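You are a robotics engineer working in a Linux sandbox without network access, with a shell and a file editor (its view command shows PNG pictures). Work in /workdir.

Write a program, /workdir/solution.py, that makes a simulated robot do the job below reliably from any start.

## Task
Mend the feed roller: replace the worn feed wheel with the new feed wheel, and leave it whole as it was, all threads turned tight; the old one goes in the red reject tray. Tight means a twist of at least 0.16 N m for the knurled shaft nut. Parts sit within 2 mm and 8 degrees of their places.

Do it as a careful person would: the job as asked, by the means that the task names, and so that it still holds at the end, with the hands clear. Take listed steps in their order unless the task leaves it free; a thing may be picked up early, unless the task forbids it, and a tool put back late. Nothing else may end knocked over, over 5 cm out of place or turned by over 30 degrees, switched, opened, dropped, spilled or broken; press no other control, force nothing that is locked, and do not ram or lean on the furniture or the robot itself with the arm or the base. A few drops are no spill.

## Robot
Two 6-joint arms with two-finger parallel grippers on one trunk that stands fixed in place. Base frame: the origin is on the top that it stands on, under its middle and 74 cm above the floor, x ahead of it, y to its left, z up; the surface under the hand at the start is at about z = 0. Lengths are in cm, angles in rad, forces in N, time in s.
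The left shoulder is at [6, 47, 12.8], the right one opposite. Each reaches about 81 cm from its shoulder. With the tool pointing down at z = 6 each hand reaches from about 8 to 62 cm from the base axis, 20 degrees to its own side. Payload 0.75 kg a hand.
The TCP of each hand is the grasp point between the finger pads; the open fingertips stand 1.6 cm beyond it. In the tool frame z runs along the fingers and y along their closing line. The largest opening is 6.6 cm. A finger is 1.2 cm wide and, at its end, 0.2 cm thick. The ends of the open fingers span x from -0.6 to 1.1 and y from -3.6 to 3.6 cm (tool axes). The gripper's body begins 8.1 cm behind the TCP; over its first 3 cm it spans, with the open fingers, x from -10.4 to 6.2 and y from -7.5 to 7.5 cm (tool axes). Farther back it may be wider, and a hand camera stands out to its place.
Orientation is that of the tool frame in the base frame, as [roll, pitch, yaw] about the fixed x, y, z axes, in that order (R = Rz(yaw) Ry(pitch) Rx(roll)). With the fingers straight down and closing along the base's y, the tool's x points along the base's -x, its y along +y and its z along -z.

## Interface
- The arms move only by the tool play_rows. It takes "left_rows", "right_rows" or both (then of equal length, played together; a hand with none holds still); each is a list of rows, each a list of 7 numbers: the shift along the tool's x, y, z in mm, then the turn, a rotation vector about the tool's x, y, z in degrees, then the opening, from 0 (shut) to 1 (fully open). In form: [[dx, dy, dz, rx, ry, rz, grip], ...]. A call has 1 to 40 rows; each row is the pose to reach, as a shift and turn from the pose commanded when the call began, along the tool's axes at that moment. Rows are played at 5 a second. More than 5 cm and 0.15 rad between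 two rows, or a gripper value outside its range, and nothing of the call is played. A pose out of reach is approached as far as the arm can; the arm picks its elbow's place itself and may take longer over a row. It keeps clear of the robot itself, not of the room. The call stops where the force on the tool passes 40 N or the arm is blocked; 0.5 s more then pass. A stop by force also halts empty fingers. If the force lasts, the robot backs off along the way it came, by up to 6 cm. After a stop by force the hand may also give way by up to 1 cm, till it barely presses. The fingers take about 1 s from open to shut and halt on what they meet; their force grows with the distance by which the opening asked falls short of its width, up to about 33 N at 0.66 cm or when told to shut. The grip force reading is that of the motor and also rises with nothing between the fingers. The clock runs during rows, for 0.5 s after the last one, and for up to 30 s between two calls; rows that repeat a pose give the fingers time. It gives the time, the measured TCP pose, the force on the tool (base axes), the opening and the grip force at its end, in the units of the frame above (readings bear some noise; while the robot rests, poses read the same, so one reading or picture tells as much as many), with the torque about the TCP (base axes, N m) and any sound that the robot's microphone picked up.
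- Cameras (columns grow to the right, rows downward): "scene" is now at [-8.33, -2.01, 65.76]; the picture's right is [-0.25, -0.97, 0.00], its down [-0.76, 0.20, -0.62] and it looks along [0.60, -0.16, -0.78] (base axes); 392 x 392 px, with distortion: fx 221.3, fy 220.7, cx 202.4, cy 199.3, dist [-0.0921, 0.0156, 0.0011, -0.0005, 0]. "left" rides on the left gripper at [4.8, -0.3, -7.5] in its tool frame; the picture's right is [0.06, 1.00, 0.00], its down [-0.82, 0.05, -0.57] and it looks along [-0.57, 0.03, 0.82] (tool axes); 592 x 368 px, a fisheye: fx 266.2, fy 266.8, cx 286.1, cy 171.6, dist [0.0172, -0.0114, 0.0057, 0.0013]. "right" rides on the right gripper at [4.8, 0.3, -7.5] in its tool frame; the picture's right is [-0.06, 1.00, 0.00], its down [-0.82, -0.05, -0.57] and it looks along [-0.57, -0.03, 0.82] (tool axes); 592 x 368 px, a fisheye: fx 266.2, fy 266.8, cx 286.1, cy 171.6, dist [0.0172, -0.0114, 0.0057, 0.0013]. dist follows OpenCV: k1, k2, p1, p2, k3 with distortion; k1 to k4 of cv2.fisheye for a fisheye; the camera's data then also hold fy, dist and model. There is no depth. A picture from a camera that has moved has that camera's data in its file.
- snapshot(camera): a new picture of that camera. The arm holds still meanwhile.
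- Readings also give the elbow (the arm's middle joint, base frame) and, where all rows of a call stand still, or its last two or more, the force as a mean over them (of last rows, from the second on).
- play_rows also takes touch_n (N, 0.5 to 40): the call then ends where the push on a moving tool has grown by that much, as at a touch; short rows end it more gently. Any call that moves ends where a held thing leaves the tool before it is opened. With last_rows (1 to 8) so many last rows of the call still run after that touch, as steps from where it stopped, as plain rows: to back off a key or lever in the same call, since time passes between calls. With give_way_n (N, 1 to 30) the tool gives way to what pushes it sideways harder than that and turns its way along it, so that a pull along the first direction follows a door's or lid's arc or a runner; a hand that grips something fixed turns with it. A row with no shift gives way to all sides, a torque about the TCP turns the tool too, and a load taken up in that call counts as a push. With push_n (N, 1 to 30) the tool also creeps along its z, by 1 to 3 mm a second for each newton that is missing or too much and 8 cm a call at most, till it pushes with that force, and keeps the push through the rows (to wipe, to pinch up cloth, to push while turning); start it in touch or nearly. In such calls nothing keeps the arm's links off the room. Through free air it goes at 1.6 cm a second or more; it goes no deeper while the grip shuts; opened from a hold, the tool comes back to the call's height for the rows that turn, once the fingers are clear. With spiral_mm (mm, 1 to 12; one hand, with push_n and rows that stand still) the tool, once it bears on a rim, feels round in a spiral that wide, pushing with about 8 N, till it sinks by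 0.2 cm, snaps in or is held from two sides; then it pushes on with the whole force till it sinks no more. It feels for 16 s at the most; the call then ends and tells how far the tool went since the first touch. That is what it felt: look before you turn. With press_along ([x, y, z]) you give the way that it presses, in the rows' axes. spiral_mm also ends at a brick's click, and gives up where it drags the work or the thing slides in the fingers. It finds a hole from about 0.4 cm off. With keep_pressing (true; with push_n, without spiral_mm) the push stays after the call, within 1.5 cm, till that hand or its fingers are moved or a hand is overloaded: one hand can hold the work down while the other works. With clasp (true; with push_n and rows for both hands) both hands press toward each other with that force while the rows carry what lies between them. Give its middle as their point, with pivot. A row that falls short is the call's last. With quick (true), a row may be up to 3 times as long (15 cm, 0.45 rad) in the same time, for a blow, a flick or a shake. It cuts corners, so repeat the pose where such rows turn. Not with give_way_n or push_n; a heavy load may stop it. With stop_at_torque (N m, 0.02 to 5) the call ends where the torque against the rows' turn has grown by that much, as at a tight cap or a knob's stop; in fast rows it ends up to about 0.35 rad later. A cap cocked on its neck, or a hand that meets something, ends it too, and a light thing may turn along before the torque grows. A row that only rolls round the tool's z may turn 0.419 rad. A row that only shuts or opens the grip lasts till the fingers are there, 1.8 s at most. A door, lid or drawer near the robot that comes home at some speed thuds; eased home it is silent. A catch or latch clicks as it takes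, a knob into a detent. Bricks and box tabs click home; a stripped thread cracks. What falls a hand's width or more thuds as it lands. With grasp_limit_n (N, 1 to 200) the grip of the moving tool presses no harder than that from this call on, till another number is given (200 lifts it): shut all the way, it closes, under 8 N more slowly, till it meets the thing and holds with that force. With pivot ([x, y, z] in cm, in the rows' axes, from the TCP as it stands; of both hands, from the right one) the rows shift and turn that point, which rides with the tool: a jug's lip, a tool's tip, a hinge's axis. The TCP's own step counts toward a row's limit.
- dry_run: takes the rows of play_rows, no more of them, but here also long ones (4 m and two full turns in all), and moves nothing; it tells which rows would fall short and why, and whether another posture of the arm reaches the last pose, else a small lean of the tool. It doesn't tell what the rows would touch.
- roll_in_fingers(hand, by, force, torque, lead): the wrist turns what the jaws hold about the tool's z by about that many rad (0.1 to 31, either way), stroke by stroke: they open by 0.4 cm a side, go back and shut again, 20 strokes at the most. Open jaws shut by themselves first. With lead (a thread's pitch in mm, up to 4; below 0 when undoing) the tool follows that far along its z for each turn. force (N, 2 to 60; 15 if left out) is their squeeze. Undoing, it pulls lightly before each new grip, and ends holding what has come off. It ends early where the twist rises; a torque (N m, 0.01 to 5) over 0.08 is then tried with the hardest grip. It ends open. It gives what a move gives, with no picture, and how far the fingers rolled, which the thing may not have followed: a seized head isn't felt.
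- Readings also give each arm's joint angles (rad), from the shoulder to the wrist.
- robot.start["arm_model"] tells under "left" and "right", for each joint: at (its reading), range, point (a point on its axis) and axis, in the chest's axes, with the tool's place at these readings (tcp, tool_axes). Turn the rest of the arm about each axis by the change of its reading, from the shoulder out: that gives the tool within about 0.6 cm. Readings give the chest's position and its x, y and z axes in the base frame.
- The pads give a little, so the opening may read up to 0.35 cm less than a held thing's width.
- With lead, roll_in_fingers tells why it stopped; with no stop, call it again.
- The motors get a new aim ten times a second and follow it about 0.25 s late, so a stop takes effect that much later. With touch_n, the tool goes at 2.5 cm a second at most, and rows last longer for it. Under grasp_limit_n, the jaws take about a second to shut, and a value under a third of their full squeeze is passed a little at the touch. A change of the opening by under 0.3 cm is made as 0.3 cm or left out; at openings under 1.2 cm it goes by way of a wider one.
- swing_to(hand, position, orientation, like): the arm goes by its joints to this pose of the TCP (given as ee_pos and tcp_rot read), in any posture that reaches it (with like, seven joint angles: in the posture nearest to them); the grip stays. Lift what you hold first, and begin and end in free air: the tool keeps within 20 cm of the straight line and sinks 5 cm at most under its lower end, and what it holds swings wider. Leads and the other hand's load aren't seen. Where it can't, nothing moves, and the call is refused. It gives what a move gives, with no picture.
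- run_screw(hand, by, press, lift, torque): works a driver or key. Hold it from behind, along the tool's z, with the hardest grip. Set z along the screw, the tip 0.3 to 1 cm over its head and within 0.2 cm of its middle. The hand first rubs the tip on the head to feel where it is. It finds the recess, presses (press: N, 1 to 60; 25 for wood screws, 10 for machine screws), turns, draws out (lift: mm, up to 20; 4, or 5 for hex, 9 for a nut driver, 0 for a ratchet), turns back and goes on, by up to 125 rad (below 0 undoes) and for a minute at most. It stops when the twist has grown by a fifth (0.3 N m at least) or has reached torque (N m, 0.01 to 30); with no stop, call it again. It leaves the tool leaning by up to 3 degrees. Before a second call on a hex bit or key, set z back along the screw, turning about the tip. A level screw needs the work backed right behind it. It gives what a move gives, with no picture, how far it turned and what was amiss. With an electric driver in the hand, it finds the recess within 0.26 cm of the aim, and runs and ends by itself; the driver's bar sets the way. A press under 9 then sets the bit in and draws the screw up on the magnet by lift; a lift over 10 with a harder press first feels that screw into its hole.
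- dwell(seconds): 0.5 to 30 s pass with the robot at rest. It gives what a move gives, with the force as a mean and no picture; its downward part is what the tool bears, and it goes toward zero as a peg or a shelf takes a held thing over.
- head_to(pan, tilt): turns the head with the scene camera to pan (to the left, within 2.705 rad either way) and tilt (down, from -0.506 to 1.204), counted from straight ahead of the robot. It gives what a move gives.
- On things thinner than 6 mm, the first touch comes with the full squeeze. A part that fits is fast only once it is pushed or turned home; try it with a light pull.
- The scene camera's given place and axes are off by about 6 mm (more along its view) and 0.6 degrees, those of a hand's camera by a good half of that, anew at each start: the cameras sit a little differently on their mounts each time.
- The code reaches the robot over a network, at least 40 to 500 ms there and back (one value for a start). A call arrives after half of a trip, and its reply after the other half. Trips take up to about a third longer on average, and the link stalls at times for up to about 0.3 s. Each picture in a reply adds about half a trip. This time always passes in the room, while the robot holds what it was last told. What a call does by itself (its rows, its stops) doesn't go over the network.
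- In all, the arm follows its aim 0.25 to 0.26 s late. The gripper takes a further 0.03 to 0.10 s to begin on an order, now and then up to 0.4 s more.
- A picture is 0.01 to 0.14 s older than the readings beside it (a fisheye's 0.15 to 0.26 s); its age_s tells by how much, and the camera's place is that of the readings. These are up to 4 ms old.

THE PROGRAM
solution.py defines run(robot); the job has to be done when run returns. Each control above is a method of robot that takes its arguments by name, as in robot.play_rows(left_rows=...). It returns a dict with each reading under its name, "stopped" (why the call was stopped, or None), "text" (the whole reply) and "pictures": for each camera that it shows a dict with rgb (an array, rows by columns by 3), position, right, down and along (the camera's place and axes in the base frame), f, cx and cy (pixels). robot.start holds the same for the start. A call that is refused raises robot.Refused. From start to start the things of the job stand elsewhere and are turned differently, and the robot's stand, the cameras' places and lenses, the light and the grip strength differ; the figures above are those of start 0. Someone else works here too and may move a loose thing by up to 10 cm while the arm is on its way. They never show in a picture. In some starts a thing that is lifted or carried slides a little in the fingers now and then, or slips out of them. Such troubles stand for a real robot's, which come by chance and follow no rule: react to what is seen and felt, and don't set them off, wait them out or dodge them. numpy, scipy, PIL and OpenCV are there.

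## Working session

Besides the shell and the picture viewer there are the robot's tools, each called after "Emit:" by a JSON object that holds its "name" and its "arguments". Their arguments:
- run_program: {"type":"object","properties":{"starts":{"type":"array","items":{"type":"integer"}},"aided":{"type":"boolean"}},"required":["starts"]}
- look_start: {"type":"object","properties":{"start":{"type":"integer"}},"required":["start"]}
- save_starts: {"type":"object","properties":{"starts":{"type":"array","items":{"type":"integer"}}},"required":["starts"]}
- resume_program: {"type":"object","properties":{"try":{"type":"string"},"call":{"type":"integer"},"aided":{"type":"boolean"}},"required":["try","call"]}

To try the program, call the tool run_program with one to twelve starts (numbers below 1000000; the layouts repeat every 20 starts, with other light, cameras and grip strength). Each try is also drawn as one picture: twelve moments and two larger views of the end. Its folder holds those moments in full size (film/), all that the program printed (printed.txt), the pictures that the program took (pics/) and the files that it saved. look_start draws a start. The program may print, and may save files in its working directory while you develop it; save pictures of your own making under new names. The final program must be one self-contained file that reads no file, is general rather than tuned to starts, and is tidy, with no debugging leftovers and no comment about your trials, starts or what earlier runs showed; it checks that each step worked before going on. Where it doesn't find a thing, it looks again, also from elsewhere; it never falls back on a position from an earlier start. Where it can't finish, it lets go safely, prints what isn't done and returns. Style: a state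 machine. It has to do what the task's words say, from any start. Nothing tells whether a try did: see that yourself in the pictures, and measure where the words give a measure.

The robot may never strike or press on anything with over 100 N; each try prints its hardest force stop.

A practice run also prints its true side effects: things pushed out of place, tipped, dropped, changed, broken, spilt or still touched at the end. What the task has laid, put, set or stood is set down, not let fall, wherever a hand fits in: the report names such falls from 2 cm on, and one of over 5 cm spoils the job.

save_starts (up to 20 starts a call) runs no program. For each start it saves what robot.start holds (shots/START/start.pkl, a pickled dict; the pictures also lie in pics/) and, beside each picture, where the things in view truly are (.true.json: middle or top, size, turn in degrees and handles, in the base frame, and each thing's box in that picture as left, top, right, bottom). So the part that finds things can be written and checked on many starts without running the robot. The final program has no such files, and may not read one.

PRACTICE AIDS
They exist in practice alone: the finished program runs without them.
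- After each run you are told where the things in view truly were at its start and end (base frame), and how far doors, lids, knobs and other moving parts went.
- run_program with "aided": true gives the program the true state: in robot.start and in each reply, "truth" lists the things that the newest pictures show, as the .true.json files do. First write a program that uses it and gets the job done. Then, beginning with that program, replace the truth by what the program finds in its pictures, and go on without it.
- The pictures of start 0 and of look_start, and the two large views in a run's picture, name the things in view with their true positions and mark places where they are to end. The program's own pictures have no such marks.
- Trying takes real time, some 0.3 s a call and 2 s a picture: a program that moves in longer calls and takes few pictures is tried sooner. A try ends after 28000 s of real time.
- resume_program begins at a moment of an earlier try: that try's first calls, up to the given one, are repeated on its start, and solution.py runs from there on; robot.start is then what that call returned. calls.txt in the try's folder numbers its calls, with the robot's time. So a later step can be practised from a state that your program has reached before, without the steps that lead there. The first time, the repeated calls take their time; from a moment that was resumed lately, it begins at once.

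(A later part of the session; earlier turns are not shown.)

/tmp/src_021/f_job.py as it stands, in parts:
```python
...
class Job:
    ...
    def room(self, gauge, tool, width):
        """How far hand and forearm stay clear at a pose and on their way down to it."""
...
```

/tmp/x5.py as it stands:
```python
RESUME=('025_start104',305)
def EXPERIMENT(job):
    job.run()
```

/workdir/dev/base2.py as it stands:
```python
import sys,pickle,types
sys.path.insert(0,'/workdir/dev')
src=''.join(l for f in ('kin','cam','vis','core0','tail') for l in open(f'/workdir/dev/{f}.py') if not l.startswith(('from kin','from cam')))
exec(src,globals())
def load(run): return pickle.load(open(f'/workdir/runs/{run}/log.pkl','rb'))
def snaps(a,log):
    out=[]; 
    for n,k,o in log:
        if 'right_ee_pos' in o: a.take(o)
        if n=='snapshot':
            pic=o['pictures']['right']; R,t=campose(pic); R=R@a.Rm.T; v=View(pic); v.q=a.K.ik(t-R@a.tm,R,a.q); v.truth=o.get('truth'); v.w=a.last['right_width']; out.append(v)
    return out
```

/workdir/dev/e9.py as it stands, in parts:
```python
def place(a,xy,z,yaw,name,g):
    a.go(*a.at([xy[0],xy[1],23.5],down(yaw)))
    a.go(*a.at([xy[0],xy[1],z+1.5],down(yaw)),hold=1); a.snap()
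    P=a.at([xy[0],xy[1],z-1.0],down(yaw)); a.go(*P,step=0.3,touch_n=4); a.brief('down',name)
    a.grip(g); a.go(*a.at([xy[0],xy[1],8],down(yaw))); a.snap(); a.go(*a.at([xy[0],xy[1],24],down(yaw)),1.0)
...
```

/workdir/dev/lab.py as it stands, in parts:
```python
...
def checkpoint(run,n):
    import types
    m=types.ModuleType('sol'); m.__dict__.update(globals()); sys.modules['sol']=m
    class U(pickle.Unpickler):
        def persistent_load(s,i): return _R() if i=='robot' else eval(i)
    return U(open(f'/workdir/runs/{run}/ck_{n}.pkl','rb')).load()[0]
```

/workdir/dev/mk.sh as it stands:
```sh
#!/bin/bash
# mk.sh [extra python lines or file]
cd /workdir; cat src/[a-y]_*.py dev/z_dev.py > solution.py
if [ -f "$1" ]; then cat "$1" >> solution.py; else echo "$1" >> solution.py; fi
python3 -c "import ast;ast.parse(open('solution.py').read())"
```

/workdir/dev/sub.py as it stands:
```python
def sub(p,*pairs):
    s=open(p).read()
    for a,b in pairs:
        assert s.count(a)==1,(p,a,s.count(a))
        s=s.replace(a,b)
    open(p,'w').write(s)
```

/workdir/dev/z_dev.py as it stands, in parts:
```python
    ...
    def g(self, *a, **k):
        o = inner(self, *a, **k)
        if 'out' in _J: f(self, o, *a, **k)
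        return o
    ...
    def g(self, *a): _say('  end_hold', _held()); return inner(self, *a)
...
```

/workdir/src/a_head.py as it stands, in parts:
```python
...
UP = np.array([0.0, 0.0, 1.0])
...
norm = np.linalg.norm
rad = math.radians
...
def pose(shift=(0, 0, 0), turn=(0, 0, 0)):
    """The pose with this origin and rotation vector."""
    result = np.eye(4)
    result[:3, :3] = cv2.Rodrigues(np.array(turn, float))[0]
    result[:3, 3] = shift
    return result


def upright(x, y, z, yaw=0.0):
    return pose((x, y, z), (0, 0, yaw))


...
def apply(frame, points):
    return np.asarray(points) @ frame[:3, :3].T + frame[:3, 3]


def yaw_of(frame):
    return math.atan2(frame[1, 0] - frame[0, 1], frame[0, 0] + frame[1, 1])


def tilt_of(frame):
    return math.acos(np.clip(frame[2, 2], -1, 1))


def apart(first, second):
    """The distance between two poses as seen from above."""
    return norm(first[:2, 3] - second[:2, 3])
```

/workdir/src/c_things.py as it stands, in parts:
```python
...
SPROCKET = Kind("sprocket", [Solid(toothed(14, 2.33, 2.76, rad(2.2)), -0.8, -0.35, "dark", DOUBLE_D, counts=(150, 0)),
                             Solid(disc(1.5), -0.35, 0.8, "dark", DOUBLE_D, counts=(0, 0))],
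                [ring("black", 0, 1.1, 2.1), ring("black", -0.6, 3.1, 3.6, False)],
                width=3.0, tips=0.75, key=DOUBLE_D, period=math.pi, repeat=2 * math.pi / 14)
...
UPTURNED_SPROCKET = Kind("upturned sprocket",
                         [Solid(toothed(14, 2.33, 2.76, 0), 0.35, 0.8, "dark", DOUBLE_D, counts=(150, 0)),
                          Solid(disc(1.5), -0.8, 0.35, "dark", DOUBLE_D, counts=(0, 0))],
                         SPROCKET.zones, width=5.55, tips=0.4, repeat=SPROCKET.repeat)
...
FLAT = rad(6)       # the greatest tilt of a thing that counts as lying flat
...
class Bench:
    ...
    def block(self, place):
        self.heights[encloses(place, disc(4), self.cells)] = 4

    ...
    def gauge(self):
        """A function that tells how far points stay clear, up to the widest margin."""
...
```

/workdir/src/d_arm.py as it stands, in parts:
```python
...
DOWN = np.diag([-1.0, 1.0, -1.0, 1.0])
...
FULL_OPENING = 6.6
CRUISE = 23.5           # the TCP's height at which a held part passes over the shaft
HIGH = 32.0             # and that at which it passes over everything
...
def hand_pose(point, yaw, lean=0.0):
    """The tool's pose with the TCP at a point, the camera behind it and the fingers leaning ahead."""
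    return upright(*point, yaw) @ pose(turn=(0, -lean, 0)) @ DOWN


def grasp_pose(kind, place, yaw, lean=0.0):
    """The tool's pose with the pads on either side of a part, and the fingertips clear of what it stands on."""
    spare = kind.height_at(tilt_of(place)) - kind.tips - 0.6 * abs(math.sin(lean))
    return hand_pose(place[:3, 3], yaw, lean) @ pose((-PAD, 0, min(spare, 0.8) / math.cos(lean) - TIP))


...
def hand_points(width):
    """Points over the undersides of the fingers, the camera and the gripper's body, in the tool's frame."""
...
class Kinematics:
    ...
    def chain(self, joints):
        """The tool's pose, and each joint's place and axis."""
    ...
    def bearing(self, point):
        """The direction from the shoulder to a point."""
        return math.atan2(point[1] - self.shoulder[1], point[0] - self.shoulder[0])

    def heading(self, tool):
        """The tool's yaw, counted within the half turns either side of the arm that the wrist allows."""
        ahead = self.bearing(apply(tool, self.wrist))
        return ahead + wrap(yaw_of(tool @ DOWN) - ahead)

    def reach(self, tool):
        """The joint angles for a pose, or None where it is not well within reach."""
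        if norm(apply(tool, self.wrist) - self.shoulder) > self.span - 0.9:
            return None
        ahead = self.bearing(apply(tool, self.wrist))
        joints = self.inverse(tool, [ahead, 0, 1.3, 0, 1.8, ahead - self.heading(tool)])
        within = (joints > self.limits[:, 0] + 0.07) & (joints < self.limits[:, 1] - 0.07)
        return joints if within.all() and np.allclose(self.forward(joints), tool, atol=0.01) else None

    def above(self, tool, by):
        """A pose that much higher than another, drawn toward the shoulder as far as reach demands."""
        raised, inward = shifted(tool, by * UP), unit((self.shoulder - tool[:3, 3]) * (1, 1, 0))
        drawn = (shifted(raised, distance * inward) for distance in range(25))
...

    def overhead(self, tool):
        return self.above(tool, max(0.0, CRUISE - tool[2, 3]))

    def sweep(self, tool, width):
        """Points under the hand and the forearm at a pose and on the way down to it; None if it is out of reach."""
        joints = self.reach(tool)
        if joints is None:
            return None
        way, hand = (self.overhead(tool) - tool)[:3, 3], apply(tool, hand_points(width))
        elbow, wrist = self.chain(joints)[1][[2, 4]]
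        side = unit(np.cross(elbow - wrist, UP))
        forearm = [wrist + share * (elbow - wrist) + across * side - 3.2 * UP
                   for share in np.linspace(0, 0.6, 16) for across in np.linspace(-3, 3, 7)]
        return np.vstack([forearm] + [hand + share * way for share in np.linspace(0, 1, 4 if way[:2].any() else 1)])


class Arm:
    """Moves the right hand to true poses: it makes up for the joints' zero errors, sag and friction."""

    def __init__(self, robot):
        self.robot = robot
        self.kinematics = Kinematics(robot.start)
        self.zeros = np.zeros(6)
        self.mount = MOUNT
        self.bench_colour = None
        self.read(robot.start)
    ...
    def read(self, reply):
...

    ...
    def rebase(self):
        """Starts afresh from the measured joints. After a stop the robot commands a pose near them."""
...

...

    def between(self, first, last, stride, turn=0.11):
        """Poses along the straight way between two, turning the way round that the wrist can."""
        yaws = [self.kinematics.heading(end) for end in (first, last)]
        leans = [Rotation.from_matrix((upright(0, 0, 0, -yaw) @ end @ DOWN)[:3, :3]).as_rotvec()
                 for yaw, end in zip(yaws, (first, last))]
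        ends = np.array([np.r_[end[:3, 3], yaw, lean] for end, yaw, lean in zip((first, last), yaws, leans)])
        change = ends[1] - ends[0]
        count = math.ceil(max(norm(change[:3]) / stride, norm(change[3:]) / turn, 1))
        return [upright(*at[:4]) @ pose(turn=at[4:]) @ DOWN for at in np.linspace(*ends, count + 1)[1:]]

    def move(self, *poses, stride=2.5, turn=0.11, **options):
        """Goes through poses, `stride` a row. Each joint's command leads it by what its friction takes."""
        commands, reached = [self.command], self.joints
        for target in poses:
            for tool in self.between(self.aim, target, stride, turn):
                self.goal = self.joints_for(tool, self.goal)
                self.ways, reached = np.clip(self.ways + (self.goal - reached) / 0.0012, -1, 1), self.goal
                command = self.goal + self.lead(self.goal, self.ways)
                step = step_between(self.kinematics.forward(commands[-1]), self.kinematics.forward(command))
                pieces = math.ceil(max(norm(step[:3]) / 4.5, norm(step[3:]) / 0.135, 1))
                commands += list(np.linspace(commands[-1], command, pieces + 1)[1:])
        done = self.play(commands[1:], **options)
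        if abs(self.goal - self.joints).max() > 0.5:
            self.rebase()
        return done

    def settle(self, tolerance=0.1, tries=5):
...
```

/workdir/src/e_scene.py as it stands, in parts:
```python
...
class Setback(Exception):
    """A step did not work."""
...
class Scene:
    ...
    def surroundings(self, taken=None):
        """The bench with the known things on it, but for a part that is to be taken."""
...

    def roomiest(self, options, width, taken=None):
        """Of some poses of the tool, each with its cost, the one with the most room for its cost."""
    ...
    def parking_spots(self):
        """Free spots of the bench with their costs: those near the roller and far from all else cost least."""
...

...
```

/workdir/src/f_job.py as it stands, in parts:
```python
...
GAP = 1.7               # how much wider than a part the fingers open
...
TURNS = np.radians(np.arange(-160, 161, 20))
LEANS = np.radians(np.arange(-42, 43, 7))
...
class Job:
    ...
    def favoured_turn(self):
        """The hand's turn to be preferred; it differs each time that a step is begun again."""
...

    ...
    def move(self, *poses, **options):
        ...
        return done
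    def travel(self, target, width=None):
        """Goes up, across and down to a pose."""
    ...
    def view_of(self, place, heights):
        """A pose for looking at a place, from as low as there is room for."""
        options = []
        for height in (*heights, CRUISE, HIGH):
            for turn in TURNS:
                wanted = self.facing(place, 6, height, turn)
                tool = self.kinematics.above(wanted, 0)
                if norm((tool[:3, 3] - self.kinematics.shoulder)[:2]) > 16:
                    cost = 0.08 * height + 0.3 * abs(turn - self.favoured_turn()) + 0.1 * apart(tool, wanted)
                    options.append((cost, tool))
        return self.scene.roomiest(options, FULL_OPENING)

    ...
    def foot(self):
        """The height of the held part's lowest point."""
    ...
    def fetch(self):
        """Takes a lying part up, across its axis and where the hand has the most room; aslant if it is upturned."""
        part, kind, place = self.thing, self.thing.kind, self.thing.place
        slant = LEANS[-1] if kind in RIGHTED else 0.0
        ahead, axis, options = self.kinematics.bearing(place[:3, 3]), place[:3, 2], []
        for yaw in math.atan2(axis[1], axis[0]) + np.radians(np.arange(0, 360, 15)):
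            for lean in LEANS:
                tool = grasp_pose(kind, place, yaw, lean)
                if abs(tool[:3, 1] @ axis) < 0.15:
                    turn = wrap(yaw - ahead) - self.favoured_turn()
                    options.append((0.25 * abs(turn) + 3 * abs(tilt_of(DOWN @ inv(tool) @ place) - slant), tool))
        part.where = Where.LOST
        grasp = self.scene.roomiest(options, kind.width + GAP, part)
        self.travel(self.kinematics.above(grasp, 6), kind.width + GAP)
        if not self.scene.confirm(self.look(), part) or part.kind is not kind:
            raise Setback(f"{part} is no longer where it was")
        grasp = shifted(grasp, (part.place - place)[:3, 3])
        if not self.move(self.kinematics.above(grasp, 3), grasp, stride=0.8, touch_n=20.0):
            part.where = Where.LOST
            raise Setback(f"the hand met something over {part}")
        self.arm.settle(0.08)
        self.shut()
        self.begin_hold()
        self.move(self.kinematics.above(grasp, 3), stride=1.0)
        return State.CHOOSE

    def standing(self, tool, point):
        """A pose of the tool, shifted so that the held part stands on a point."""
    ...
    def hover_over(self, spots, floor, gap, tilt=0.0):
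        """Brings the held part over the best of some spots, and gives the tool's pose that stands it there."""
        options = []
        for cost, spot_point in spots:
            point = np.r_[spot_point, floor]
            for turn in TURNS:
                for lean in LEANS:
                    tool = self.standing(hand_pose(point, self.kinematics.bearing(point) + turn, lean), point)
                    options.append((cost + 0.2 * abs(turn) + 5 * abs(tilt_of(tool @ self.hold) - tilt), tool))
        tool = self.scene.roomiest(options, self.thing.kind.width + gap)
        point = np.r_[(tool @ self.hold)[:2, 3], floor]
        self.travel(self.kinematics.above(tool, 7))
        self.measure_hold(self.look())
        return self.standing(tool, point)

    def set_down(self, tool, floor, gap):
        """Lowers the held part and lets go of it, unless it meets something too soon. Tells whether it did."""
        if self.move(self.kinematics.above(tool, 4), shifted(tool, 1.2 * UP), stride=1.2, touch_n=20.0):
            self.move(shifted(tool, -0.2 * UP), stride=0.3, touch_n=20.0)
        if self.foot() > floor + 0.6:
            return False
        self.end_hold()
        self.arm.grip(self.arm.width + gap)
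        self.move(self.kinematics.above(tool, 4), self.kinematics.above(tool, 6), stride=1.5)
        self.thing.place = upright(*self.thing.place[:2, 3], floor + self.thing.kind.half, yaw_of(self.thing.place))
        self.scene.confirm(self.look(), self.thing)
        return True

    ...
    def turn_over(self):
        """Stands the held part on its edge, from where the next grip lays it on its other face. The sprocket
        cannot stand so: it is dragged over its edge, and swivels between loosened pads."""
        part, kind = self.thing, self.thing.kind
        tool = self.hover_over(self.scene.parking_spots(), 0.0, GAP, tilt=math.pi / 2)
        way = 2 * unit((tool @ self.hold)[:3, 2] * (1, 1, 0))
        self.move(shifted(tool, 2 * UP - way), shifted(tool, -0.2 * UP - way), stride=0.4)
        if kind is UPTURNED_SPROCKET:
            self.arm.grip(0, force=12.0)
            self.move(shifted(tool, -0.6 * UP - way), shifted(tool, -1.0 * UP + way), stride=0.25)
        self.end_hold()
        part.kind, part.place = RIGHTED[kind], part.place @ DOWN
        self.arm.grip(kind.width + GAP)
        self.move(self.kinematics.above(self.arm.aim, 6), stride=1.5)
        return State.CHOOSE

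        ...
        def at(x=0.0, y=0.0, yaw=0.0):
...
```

```bash
cd /workdir && cp -r src /tmp/src_0020 && cat > /tmp/e.py <<'EOF'
import sys; sys.path.insert(0,'dev')
from sub import sub
sub('src/d_arm.py',
('''    def overhead(self, tool):
        return self.above(tool, max(0.0, CRUISE - tool[2, 3]))

    def sweep(self, tool, width):
        """Points under the hand and the forearm at a pose and on the way down to it; None if it is out of reach."""
        joints = self.reach(tool)
        if joints is None:
            return None
        way, hand = (self.overhead(tool) - tool)[:3, 3], apply(tool, hand_points(width))
        elbow, wrist = self.chain(joints)[1][[2, 4]]
''','''    def overhead(self, tool):
        """The pose over another, with the fingers straight down, from where the hand may go across."""
        return self.above(hand_pose(tool[:3, 3], yaw_of(tool @ DOWN)), max(0.0, CRUISE - tool[2, 3]))

    def between(self, first, last, stride, turn):
        """Poses along the straight way between two, turning the way round that the wrist can."""
        yaws = [self.heading(end) for end in (first, last)]
        leans = [Rotation.from_matrix((upright(0, 0, 0, -yaw) @ end @ DOWN)[:3, :3]).as_rotvec()
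                 for yaw, end in zip(yaws, (first, last))]
        ends = np.array([np.r_[end[:3, 3], yaw, lean] for end, yaw, lean in zip((first, last), yaws, leans)])
        change = ends[1] - ends[0]
        count = math.ceil(max(norm(change[:3]) / stride, norm(change[3:]) / turn, 1))
        return [upright(*at[:4]) @ pose(turn=at[4:]) @ DOWN for at in np.linspace(*ends, count + 1)[1:]]

    def sweep(self, tool, width):
        """Points under the hand and the forearm at a pose and on the way down to it; None if it is out of reach."""
        joints = self.reach(tool)
        if joints is None:
            return None
        near = self.above(tool, np.clip(CRUISE - tool[2, 3], 0, APPROACH))
        way = [near, *self.between(near, self.overhead(near), 5, 0.25)]
        if any(self.reach(other) is None for other in way):
            return None
        elbow, wrist = self.chain(joints)[1][[2, 4]]
'''),
('''        return np.vstack([forearm] + [hand + share * way for share in np.linspace(0, 1, 4 if way[:2].any() else 1)])
''','''        return np.vstack([forearm] + [apply(other, hand_points(width)) for other in (tool, *way)])
'''),
('''    def between(self, first, last, stride, turn=0.11):
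        """Poses along the straight way between two, turning the way round that the wrist can."""
        yaws = [self.kinematics.heading(end) for end in (first, last)]
        leans = [Rotation.from_matrix((upright(0, 0, 0, -yaw) @ end @ DOWN)[:3, :3]).as_rotvec()
                 for yaw, end in zip(yaws, (first, last))]
        ends = np.array([np.r_[end[:3, 3], yaw, lean] for end, yaw, lean in zip((first, last), yaws, leans)])
        change = ends[1] - ends[0]
        count = math.ceil(max(norm(change[:3]) / stride, norm(change[3:]) / turn, 1))
        return [upright(*at[:4]) @ pose(turn=at[4:]) @ DOWN for at in np.linspace(*ends, count + 1)[1:]]

''',''),
('''        """Goes through poses, `stride` a row. Each joint's command leads it by what its friction takes."""
''','''        """Goes through poses, `stride` a row, and tells whether it got there. Each joint's command leads it by
        what its friction takes."""
'''),
('for tool in self.between(self.aim','for tool in self.kinematics.between(self.aim'),
('''        if abs(self.goal - self.joints).max() > 0.5:
            self.rebase()
        return done
''','''        if abs(self.goal - self.joints).max() > 0.5 or norm((self.aim - self.tool)[:3, 3]) > 4:
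            self.rebase()
            return False
        return done
'''),
('''CRUISE = 23.5 ''','''APPROACH = 6.5          # how far over its goal on the bench the hand stops for a look
CRUISE = 23.5 '''),
)
sub('src/f_job.py',
('self.travel(self.kinematics.above(grasp, 6), kind.width + GAP)','self.travel(self.kinematics.above(grasp, APPROACH), kind.width + GAP)'),
('self.travel(self.kinematics.above(tool, 7))','self.travel(self.kinematics.above(tool, APPROACH))'),
('self.kinematics.above(tool, 4), self.kinematics.above(tool, 6), stride=1.5)','self.kinematics.above(tool, 4), self.kinematics.above(tool, APPROACH), stride=1.5)'),
('self.move(self.kinematics.above(self.arm.aim, 6), stride=1.5)','self.move(self.kinematics.above(self.arm.aim, APPROACH), stride=1.5)'),
('raise Setback(f"{part} is no longer where it was")','raise Setback(f"{part} does not lie as it did")'),
('''        for yaw in math.atan2(axis[1], axis[0]) + np.radians(np.arange(0, 360, 15)):
''','''        first = yaw_of(place) + math.pi / 2 if tilt_of(place) < FLAT else math.atan2(axis[1], axis[0])
        for yaw in first + np.arange(0, 2 * math.pi - 0.01, kind.repeat or rad(15)):
'''),
('''        if kind is UPTURNED_SPROCKET:
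''','''        if self.foot() > 0.6:
            self.scene.bench.block(tool)
            raise Setback(f"{part} met something on its way down")
        if kind is UPTURNED_SPROCKET:
'''),
('''"""Takes a lying part up, across its axis and where the hand has the most room; aslant if it is upturned."""''',
 '''"""Takes a lying part up, across its axis and its teeth's tips, where the hand has the most room. One that
        is upturned is taken aslant."""'''),
)
EOF
python3 /tmp/e.py && dev/mk.sh /tmp/x5.py && cat > /tmp/t.py <<'EOF'
exec(open('/workdir/dev/lab.py').read())
job=checkpoint('032_start104',384)
print(job.state, job.thing, job.hold is not None)
t=time.time(); spots=job.scene.parking_spots(); options=[]
for cost, sp in spots:
    point=np.r_[sp,0]
    for turn in TURNS:
        for lean in LEANS:
            tool=job.standing(hand_pose(point, job.kinematics.bearing(point)+turn, lean), point)
            options.append((cost+0.2*abs(turn)+5*abs(tilt_of(tool@job.hold)-math.pi/2), tool))
print(time.time()-t); o=job.scene.roomiest(options, 7); print(time.time()-t, o[:3,3], math.degrees(tilt_of(DOWN@o)), job.kinematics.reach(o))
k=job.kinematics; near=k.above(o,6.5); print(near[:3,3],[k.reach(x) for x in k.between(near,k.overhead(near),5,.25)])
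EOF
python3 /tmp/t.py
```

```text
State.CHOOSE the upturned sprocket True
3.246868848800659
5.354360103607178 [ 24.581 -14.958   3.903] 42.0 [ 1.045  0.686  1.352  0.     1.837 -0.   ]
[ 24.581 -14.958  10.403] [array([ 1.045,  0.393,  1.374,  0.   ,  1.864, -0.   ]), array([ 1.045,  0.206,  1.446,  0.   ,  1.735, -0.   ]), array([ 1.045,  0.037,  1.504, -0.   ,  1.602, -0.   ])]
```

```bash
cd /workdir && cat > /tmp/e.py <<'EOF'
import sys; sys.path.insert(0,'dev')
from sub import sub
sub('src/f_job.py',
('''        options = []
        for cost, spot_point in spots:
            point = np.r_[spot_point, floor]
            for turn in TURNS:
                for lean in LEANS:
                    tool = self.standing(hand_pose(point, self.kinematics.bearing(point) + turn, lean), point)
                    options.append((cost + 0.2 * abs(turn) + 5 * abs(tilt_of(tool @ self.hold) - tilt), tool))
''','''        askew = {lean: abs(tilt_of(hand_pose(UP, 0, lean) @ self.hold) - tilt) for lean in LEANS}
        options = []
        for cost, spot_point in spots:
            point = np.r_[spot_point, floor]
            for turn in TURNS:
                for lean in sorted(askew, key=askew.get)[:3]:
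                    tool = self.standing(hand_pose(point, self.kinematics.bearing(point) + turn, lean), point)
                    options.append((cost + 0.2 * abs(turn) + 5 * askew[lean], tool))
'''))
EOF
python3 /tmp/e.py && dev/mk.sh /tmp/x5.py
```

```text
(no output)
```

Emit:
{"name": "resume_program", "arguments": {"try": "025_start104", "call": 305, "aided": true}}

```text
start 104: the program ran to its end; ended at 818 s after 26 calls; force stops 0; side effects: none; picture: runs/033_start104/film.png
truly, at the start (base frame, cm): feed wheel middle [39.6, -14.5, 5.6], turned -90.0 degrees; wheel spacer middle [39.6, -14.5, 7.6], turned -90.0 degrees; feed wheel middle [48.7, -19.9, 1.2], turned -42.0 degrees; wheel spacer middle [39.6, -14.5, 11.6], turned -90.0 degrees; feed wheel middle [39.6, -14.5, 13.6], turned -90.0 degrees; chain sprocket middle [39.6, -14.5, 16.8], turned -90.0 degrees; knurled shaft nut middle [39.6, -14.5, 18.3], turned -90.0 degrees; worn feed wheel middle [39.6, -14.5, 9.6], turned -90.0 degrees; red reject tray top [50.6, -0.5, 0.4], turned -90.0 degrees; rail thumb nut middle [28.6, 41.5, 2.7], turned -90.0 degrees; terminal rail middle [34.1, 39.0, 3.1], turned -90.0 degrees; rail thumb nut middle [28.6, 36.5, 2.7], turned -90.0 degrees; housing end plate middle [40.6, 39.0, 3.4], turned -90.0 degrees; housing parts board middle [35.1, 39.0, 1.3], turned -90.0 degrees; cable grommet middle [23.9, 34.0, 2.7], turned -90.0 degrees; rail spacer middle [28.6, 31.5, 2.4], turned -90.0 degrees
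truly, at the end (base frame, cm): feed wheel middle [39.6, -14.5, 5.6], turned -90.0 degrees; wheel spacer middle [39.6, -14.5, 7.6], turned -90.0 degrees; feed wheel middle [39.6, -14.5, 9.6], turned -90.0 degrees; wheel spacer middle [39.6, -14.5, 11.6], turned -77.0 degrees; feed wheel middle [39.6, -14.5, 13.6], turned -91.0 degrees; ball bearing middle [39.6, -14.5, 15.4], turned -76.0 degrees; chain sprocket middle [50.5, -49.7, 0.8], turned -173.0 degrees; knurled shaft nut middle [28.4, -8.3, 0.7], turned -88.0 degrees; worn feed wheel middle [51.3, -0.4, 1.6], turned 86.0 degrees; red reject tray top [50.6, -0.5, 0.4], turned -90.0 degrees; rail thumb nut middle [28.6, 41.5, 2.7], turned -90.0 degrees; terminal rail middle [34.1, 39.0, 3.1], turned -90.0 degrees; rail thumb nut middle [28.6, 36.5, 2.7], turned -90.0 degrees; housing end plate middle [40.6, 39.0, 3.4], turned -90.0 degrees; housing parts board middle [35.1, 39.0, 1.3], turned -90.0 degrees; cable grommet middle [23.9, 34.0, 2.7], turned -90.0 degrees
Not done: the upturned sprocket is not home on the shaft; the nut is not home on the shaft. Last setback: the hand has no room.
calls 331 t=817.7 real=156
  305:FETCH:the hand has no room
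  308:FETCH:the hand has no room
  312:FETCH:the hand has no room
  316:FETCH:the hand has no room
  319:FETCH:the hand has no room
  323:FETCH:the hand has no room
  327:FETCH:the hand has no room
  330:FETCH:the hand has no room
```

```bash
cd /workdir && cut -c1-200 runs/033_start104/dev.txt | head -20; cat > /tmp/t.py <<'EOF'
exec(open('/workdir/dev/lab.py').read())
job=checkpoint('025_start104',305)
part=[t for t in job.scene.things if t.kind is SPROCKET][0]; k=job.kinematics; place=part.place
S=job.scene.surroundings(part); g=S.gauge()
im=cv2.resize(np.uint8(255-9*S.heights),None,fx=4,fy=4,interpolation=0); cv2.imwrite('/tmp/a.png',im)
for lean in (-21,0,21):
  for turn in (-160,-80,0,80,160):
    t=grasp_pose(SPROCKET,place,k.bearing(place[:3,3])+rad(turn),rad(lean)); r=k.reach(t); p=k.sweep(t,4.7)
    near=k.above(t,6.5); o=k.overhead(near)
    print(lean,turn,r is not None, None if p is None else g(p), near[:3,3],o[:3,3],[k.reach(x) is not None for x in k.between(near,o,5,.25)])
EOF
python3 /tmp/t.py
```

```text
305 == FETCH the sprocket t=689.8 real=0
305 !! SETBACK the hand has no room
305 == SEARCH the sprocket t=689.8 real=8
305   plan [ 44.87 -51.23  23.5 ] turn 23 lean 0 cost 2.14 room 2.00
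308   fits ['upturned sprocket 0.90/128/0.90/L1.00', 'upturned sprocket 0.90/128/0.90/L1.00'] [ 10.99 -35.29   0.77] yaw -8.3 tilt 0.1 err [ 0.09 -0.09 -0.03] yawerr 0.0 ttilt 180
308 == FETCH the upturned sprocket t=706.3 real=22
308 !! SETBACK the hand has no room
308 == SEARCH the upturned sprocket t=706.3 real=30
308   plan [ 44.34 -49.16  11.  ] turn 0 lean 0 cost 1.25 room 1.45
312   fits ['upturned sprocket 0.93/114/0.93/L1.00', 'upturned sprocket 0.93/114/0.93/L1.00'] [ 10.94 -35.28   0.78] yaw 17.3 tilt 0.1 err [ 0.04 -0.08 -0.02] yawerr 0.0 ttilt 180
312 == FETCH the upturned sprocket t=723.4 real=43
312 !! SETBACK the hand has no room
312 == SEARCH the upturned sprocket t=723.4 real=50
312   plan [ 44.29 -49.16  11.  ] turn 0 lean 0 cost 1.61 room 1.46
316   fits ['upturned sprocket 0.92/111/0.92/L1.00', 'upturned sprocket 0.91/110/0.91/L1.00'] [ 10.94 -35.3    0.8 ] yaw -8.3 tilt 0.1 err [ 0.04 -0.1   0.  ] yawerr 0.0 ttilt 180
316 == FETCH the upturned sprocket t=740.4 real=63
316 !! SETBACK the hand has no room
316 == SEARCH the upturned sprocket t=740.4 real=70
316   plan [ 44.29 -49.18  11.  ] turn 0 lean 0 cost 1.61 room 1.46
319   fits ['upturned sprocket 0.91/111/0.91/L1.00', 'upturned sprocket 0.90/110/0.90/L1.00'] [ 10.92 -35.3    0.8 ] yaw 17.5 tilt 0.1 err [ 0.02 -0.1   0.  ] yawerr 0.0 ttilt 180
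-21 -160 True -0.15197958490208996 [ 49.824 -49.731   9.091] [ 49.824 -49.731  23.5  ] [True, True, True]
-21 -80 True -inf [ 50.71  -50.311   9.091] [ 50.71  -50.311  23.5  ] [True, True, True]
-21 0 True -inf [ 51.435 -49.54    9.091] [ 51.435 -49.54   23.5  ] [True, True, True]
-21 80 True -inf [ 50.801 -48.692   9.091] [ 50.801 -48.692  23.5  ] [True, True, True]
-21 160 True -inf [ 49.856 -49.169   9.091] [ 49.856 -49.169  23.5  ] [True, True, True]
0 -160 True -inf [ 50.421 -49.551   9.054] [ 50.421 -49.551  23.5  ] [True, True, True]
0 -80 True -inf [ 50.636 -49.692   9.054] [ 50.636 -49.692  23.5  ] [True, True, True]
0 0 True -inf [ 50.812 -49.505   9.054] [ 50.812 -49.505  23.5  ] [True, True, True]
0 80 True -inf [ 50.658 -49.299   9.054] [ 50.658 -49.299  23.5  ] [True, True, True]
0 160 True -inf [ 50.429 -49.415   9.054] [ 50.429 -49.415  23.5  ] [True, True, True]
21 -160 True -inf [ 51.043 -49.364   9.235] [ 51.043 -49.364  23.5  ] [True, True, True]
21 -80 True -inf [ 50.559 -49.047   9.235] [ 50.559 -49.047  23.5  ] [True, True, True]
21 0 True -inf [ 50.163 -49.468   9.235] [ 50.163 -49.468  23.5  ] [True, True, True]
21 80 True -inf [ 50.509 -49.932   9.235] [ 50.509 -49.932  23.5  ] [True, True, True]
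21 160 True -inf [ 51.026 -49.671   9.235] [ 51.026 -49.671  23.5  ] [True, True, True]
```

View /tmp/a.png

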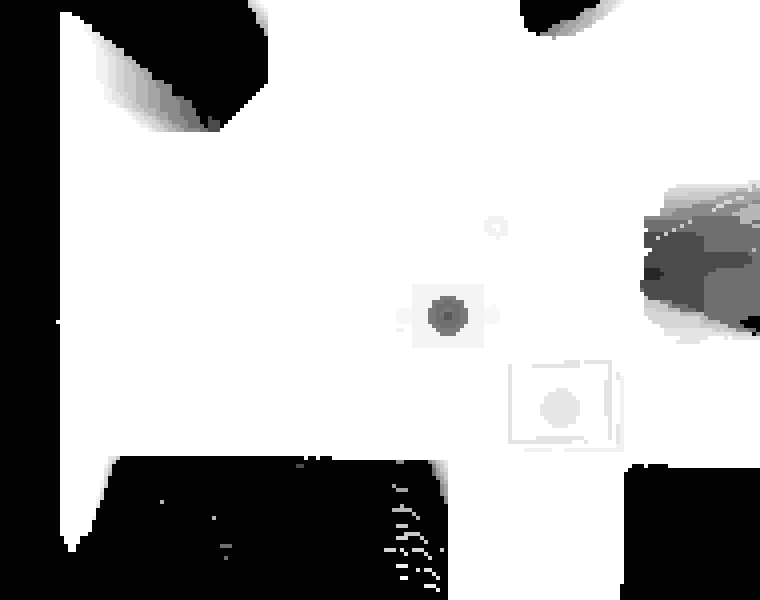

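```bash
cd /workdir && ls runs/033_start104/pics | head; python3 - <<'EOF'
import cv2,numpy as np,glob
ims=[cv2.imread(f'/workdir/shots/{s}/pics/000_scene.png') for s in (4,5,9,13,18,19)]
print([i.shape for i in ims])
cv2.imwrite('/tmp/a.png',np.vstack([np.hstack(ims[:3]),np.hstack(ims[3:])]))
EOF
```

```text
349_right.json
349_right.png
352_right.json
352_right.png
356_right.json
356_right.png
361_right.json
361_right.png
364_right.json
364_right.png
[(392, 392, 3), (392, 392, 3), (392, 392, 3), (392, 392, 3), (392, 392, 3), (392, 392, 3)]
```

View /tmp/a.png

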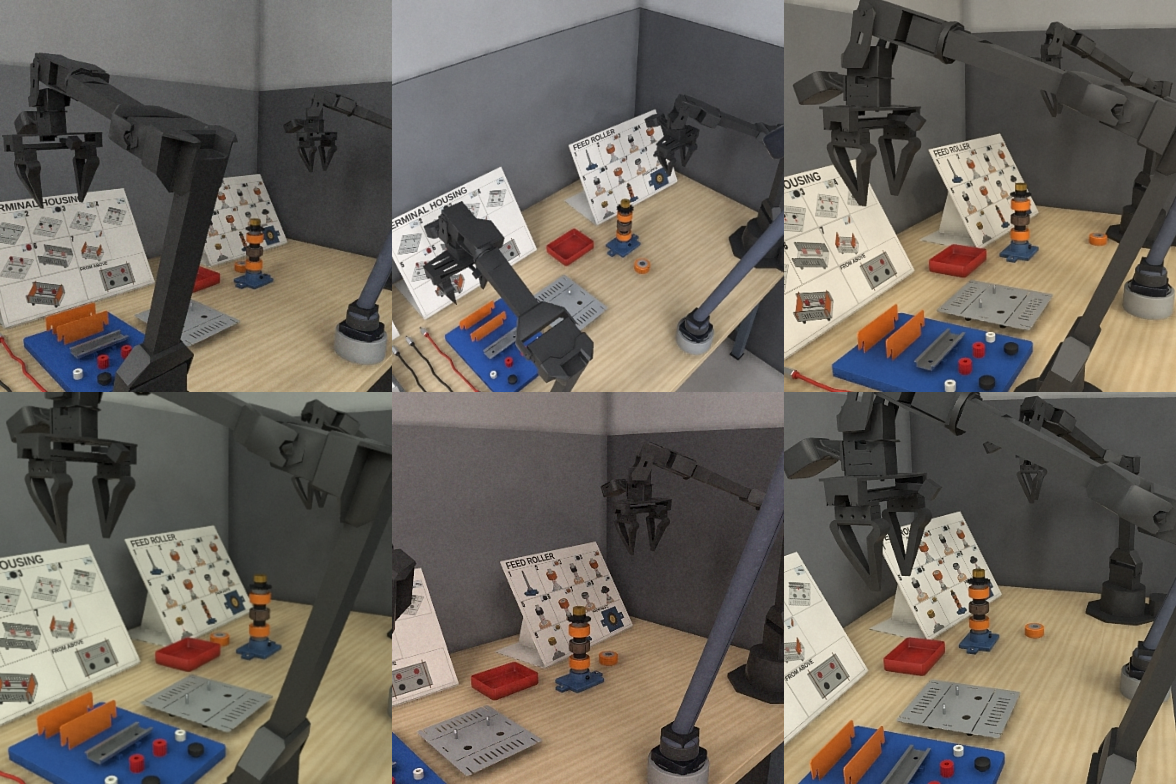

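```bash
cd /workdir && cat > /tmp/e.py <<'EOF'
import sys; sys.path.insert(0,'dev')
from sub import sub
sub('src/d_arm.py',
('''        """The pose over another, with the fingers straight down, from where the hand may go across."""
        return self.above(hand_pose(tool[:3, 3], yaw_of(tool @ DOWN)), max(0.0, CRUISE - tool[2, 3]))
''','''        """The pose from where the hand may go across: high, and hanging straight down from where the wrist was."""
        hanging = hand_pose((*apply(tool, self.wrist)[:2], tool[2, 3]), yaw_of(tool @ DOWN))
        return self.above(hanging, max(0.0, CRUISE - tool[2, 3]))
'''))
EOF
python3 /tmp/e.py && cat >> /tmp/t.py <<'EOF'
print(k.wrist)
EOF
python3 /tmp/t.py
```

```text
-21 -160 True 0.9760287585883426 [ 49.824 -49.731   9.091] [ 42.963 -51.801  23.5  ] [True, True, True, True]
-21 -80 True -inf [ 50.71  -50.311   9.091] [ 51.556 -57.428  23.5  ] [True, True, True, True]
-21 0 True -inf [ 51.435 -49.54    9.091] [ 56.593 -49.83   23.5  ] [True, True, True, True]
-21 80 True -inf [ 50.801 -48.692   9.091] [ 52.439 -41.715  23.5  ] [True, True, True, True]
-21 160 True 0.9840085278755346 [ 49.856 -49.169   9.091] [ 43.269 -46.344  23.5  ] [True, True, True, True]
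0 -160 True -inf [ 50.421 -49.551   9.054] [ 50.411 -49.554  23.5  ] [True, True, True]
0 -80 True -inf [ 50.636 -49.692   9.054] [ 50.637 -49.702  23.5  ] [True, True, True]
0 0 True -inf [ 50.812 -49.505   9.054] [ 50.822 -49.505  23.5  ] [True, True, True]
0 80 True -inf [ 50.658 -49.299   9.054] [ 50.66  -49.289  23.5  ] [True, True, True]
0 160 True -inf [ 50.429 -49.415   9.054] [ 50.419 -49.411  23.5  ] [True, True, True]
21 -160 True -inf [ 51.043 -49.364   9.235] [ 56.886 -47.294  23.5  ] [True, True, True, True]
21 -80 True -inf [ 50.559 -49.047   9.235] [ 49.715 -41.949  23.5  ] [True, True, True, True]
21 0 True -inf [ 50.163 -49.468   9.235] [ 43.027 -49.067  23.5  ] [True, True, True, True]
21 80 True -inf [ 50.509 -49.932   9.235] [ 48.875 -56.89   23.5  ] [True, True, True, True]
21 160 True -inf [ 51.026 -49.671   9.235] [ 56.6   -52.383  23.5  ] [True, True, True, True]
[ -0.01    0.    -19.971]
```

```bash
cd /workdir && cat > /tmp/e.py <<'EOF'
import sys; sys.path.insert(0,'dev')
from sub import sub
sub('src/d_arm.py',
('''        if norm(apply(tool, self.wrist) - self.shoulder) > self.span - 0.9:
            return None
''','''        stretch = apply(tool, self.wrist) - self.shoulder
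        if norm(stretch) > self.span - 0.9 or norm(stretch[:2]) < 16:
            return None
'''))
sub('src/f_job.py',
('''                if norm((tool[:3, 3] - self.kinematics.shoulder)[:2]) > 16:
                    cost = 0.08 * height + 0.3 * abs(turn - self.favoured_turn()) + 0.1 * apart(tool, wanted)
                    options.append((cost, tool))
''','''                cost = 0.08 * height + 0.3 * abs(turn - self.favoured_turn()) + 0.1 * apart(tool, wanted)
                options.append((cost, tool))
'''))
EOF
python3 /tmp/e.py && dev/mk.sh /tmp/x5.py
```

```text
(no output)
```

Emit:
{"name": "resume_program", "arguments": {"try": "025_start104", "call": 305, "aided": true}}

```text
start 104: the program ran to its end; ended at 976 s after 123 calls; force stops 0; side effects: none; picture: runs/034_start104/film.png
truly, at the start (base frame, cm): feed wheel middle [39.6, -14.5, 5.6], turned -90.0 degrees; wheel spacer middle [39.6, -14.5, 7.6], turned -90.0 degrees; feed wheel middle [48.7, -19.9, 1.2], turned -42.0 degrees; wheel spacer middle [39.6, -14.5, 11.6], turned -90.0 degrees; feed wheel middle [39.6, -14.5, 13.6], turned -90.0 degrees; chain sprocket middle [39.6, -14.5, 16.8], turned -90.0 degrees; knurled shaft nut middle [39.6, -14.5, 18.3], turned -90.0 degrees; worn feed wheel middle [39.6, -14.5, 9.6], turned -90.0 degrees; red reject tray top [50.6, -0.5, 0.4], turned -90.0 degrees; rail thumb nut middle [28.6, 41.5, 2.7], turned -90.0 degrees; terminal rail middle [34.1, 39.0, 3.1], turned -90.0 degrees; rail thumb nut middle [28.6, 36.5, 2.7], turned -90.0 degrees; housing end plate middle [40.6, 39.0, 3.4], turned -90.0 degrees; housing parts board middle [35.1, 39.0, 1.3], turned -90.0 degrees; cable grommet middle [23.9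, 34.0, 2.7], turned -90.0 degrees; rail spacer middle [28.6, 31.5, 2.4], turned -90.0 degrees
truly, at the end (base frame, cm): feed wheel middle [39.6, -14.5, 5.6], turned -90.0 degrees; wheel spacer middle [39.6, -14.5, 7.6], turned -90.0 degrees; feed wheel middle [39.6, -14.5, 9.6], turned -90.0 degrees; wheel spacer middle [39.6, -14.5, 11.6], turned -77.0 degrees; feed wheel middle [39.6, -14.5, 13.6], turned -91.0 degrees; chain sprocket middle [39.6, -14.5, 16.8], turned -90.0 degrees; knurled shaft nut middle [39.6, -14.5, 18.3], turned 10.0 degrees; worn feed wheel middle [51.3, -0.4, 1.6], turned 86.0 degrees; red reject tray top [50.6, -0.5, 0.4], turned -90.0 degrees; rail thumb nut middle [28.6, 41.5, 2.7], turned -90.0 degrees; terminal rail middle [34.1, 39.0, 3.1], turned -90.0 degrees; rail thumb nut middle [28.6, 36.5, 2.7], turned -90.0 degrees; housing end plate middle [40.6, 39.0, 3.4], turned -90.0 degrees; housing parts board middle [35.1, 39.0, 1.3], turned -90.0 degrees; cable grommet middle [23.9, 34.0, 2.7], turned -90.0 degrees; rail spacer middle [28.6, 31.5, 2.4], turned -90.0 degrees
truly, parts that move: housing front flange turns from 0 (shut) to 110 (open) degrees: -0 at the start, -0 to -0 on the way, -0 at the end; housing rear flange turns from 0 (shut) to 110 (open) degrees: -0 at the start, -0 to -0 on the way, -0 at the end
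The roller is mended.
calls 428 t=976.4 real=261
  309:FETCH:the upturned sprocket does not lie as it did
```

```bash
cd /workdir && cut -c1-200 runs/034_start104/dev.txt | head -36
```

```text
305 == FETCH the sprocket t=689.8 real=0
305   plan [ 49.65 -49.08   2.55] turn 160 lean 28 cost 2.16 room 2.00
309   fits ['upturned sprocket 0.90/120/0.90/L1.00', 'sprocket 0.31/42/0.31/L1.00'] [ 10.99 -35.3    0.84] yaw -8.4 tilt 0.0 err [ 0.09 -0.1   0.04] yawerr 0.0 ttilt 180
309 !! SETBACK the upturned sprocket does not lie as it did
309 == FETCH the upturned sprocket t=707.3 real=19
309   plan [ 49.49 -48.63   1.89] turn 135 lean 42 cost 0.29 room 1.50
313   fits ['upturned sprocket 0.95/148/0.95/L1.00', 'sprocket 0.28/45/0.28/L1.00'] [ 10.95 -35.28   0.83] yaw -8.5 tilt 0.1 err [ 0.05 -0.08  0.03] yawerr 0.0 ttilt 180
316   shut F [2.8, 0.3, 0.0] Mz 0.02 w 5.35 
317 == TURN_OVER the upturned sprocket t=726.3 real=35
317   plan [ 27.15 -16.21   4.14] turn -41 lean 42 cost 1.01 room 2.00
321   hold True [0.16 0.02 1.57] crooked 41.8 part [-11.2   -1.7    9.18] yaw -127.0 tilt 83.5 F [-0.4, 1.0, 1.6] Mz -0.07 w 5.35  err [ 0.    0.   -0.02] yawerr 0.0 ttilt 96
324   end_hold part [-13.26  -2.17   1.73] yaw -126.6 tilt 83.7 F [1.3, 2.5, -3.8] Mz 0.15 w 5.33  err [ 0.24  0.23 -0.57] yawerr 0.0 ttilt 39
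326 == SEARCH the sprocket t=753.7 real=61
326   plan [ 28.67 -21.83  11.  ] turn 69 lean 0 cost 0.93 room 2.00
330   fits ['sprocket 0.87/100/0.87/L1.00', 'sprocket 0.87/100/0.87/L1.00'] [-13.99  -2.49   0.97] yaw -2.2 tilt 0.1 err [ 0.11 -0.09  0.17] yawerr -51.2 ttilt 0
330 == FETCH the sprocket t=764.1 real=70
330   plan [ 25.31 -16.98   2.52] turn -124 lean 0 cost 0.23 room 2.00
335   fits ['sprocket 0.92/131/0.92/L1.00', 'upturned sprocket 0.29/40/0.29/L0.92'] [-14.08  -2.37   0.91] yaw -2.2 tilt 0.1 err [0.02 0.03 0.11] yawerr -51.2 ttilt 0
339   shut F [-0.6, -0.8, -0.3] Mz -0.02 w 2.9 
340 == PUT_ON the sprocket t=788.8 real=89
343   hold True [0.15 0.03 1.57] crooked 0.3 part [-0.09 -0.14 21.47] yaw 51.5 tilt 0.8 F [2.4, 2.3, 0.1] Mz 0.02 w 2.9  err [0.01 0.06 0.07] yawerr -0.5 ttilt 1
343   sight FAILED
345   step 18.4 True part [ 0.03 -0.02 18.61] yaw -180.0 tilt 0.1 F [5.5, 4.6, 1.0] Mz -0.02 w 2.9  err [-0.07 -0.02  0.11] yawerr 0.0 ttilt 0
346   step 17.45 True part [ 0.02 -0.   17.84] yaw 180.0 tilt 0.2 F [3.6, 5.1, 1.8] Mz -0.01 w 2.9  err [ 0.02 -0.    0.04] yawerr -0.0 ttilt 0
347   end_hold part [ 0.02 -0.01 16.8 ] yaw 180.0 tilt 0.2 F [3.7, 4.3, 2.7] Mz -0.01 w 2.9  err [ 0.02 -0.01 -0.  ] yawerr -0.0 ttilt 0
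352   sight 0.78 81
352   fits ['sprocket 0.58/47/0.58/L1.00', 'sprocket 0.08/6/0.08/L0.12'] [ 0.04 -0.04 16.81] yaw 0.1 tilt 0.5 err [ 0.04 -0.04  0.01] yawerr 0.1 ttilt 0
352 == FETCH the nut t=812.7 real=114
352   plan [28.14 -7.96  1.96] turn -7 lean 0 cost 0.03 room 2.00
355   fits ['nut 0.51/21/0.51/L1.00'] [-11.17   6.13   0.63] yaw -126.9 tilt 0.0 err [ 0.03 -0.07 -0.07] yawerr 0.0 ttilt 0
362   shut F [2.4, 3.4, 0.3] Mz -0.01 w 2.86 
363 == SCREW_ON the nut t=833.6 real=128
367   hold True [0.04 0.01 1.09] crooked 0.9 part [ 0.06 -0.1  20.64] yaw 7.5 tilt 0.2 F [5.3, 5.0, 0.2] Mz 0.01 w 2.86  err [-0.04 -0.   -0.06] yawerr 0.0 ttilt 0
367   sight 0.93 39
374   pull False part [ 0.02  0.07 18.85] yaw 81.2 tilt 0.2 F [5.4, 4.4, 3.4] Mz -0.06 w 2.83  err [ 0.02  0.07 -0.05] yawerr 0.0 ttilt 0
374   end_hold part [ 0.02  0.07 18.85] yaw 81.2 tilt 0.2 F [5.4, 4.4, 3.4] Mz -0.06 w 2.83  err [ 0.02  0.07 -0.05] yawerr 0.0 ttilt 0
```

```bash
cd /workdir && dev/mk.sh ""
```

```text
(no output)
```

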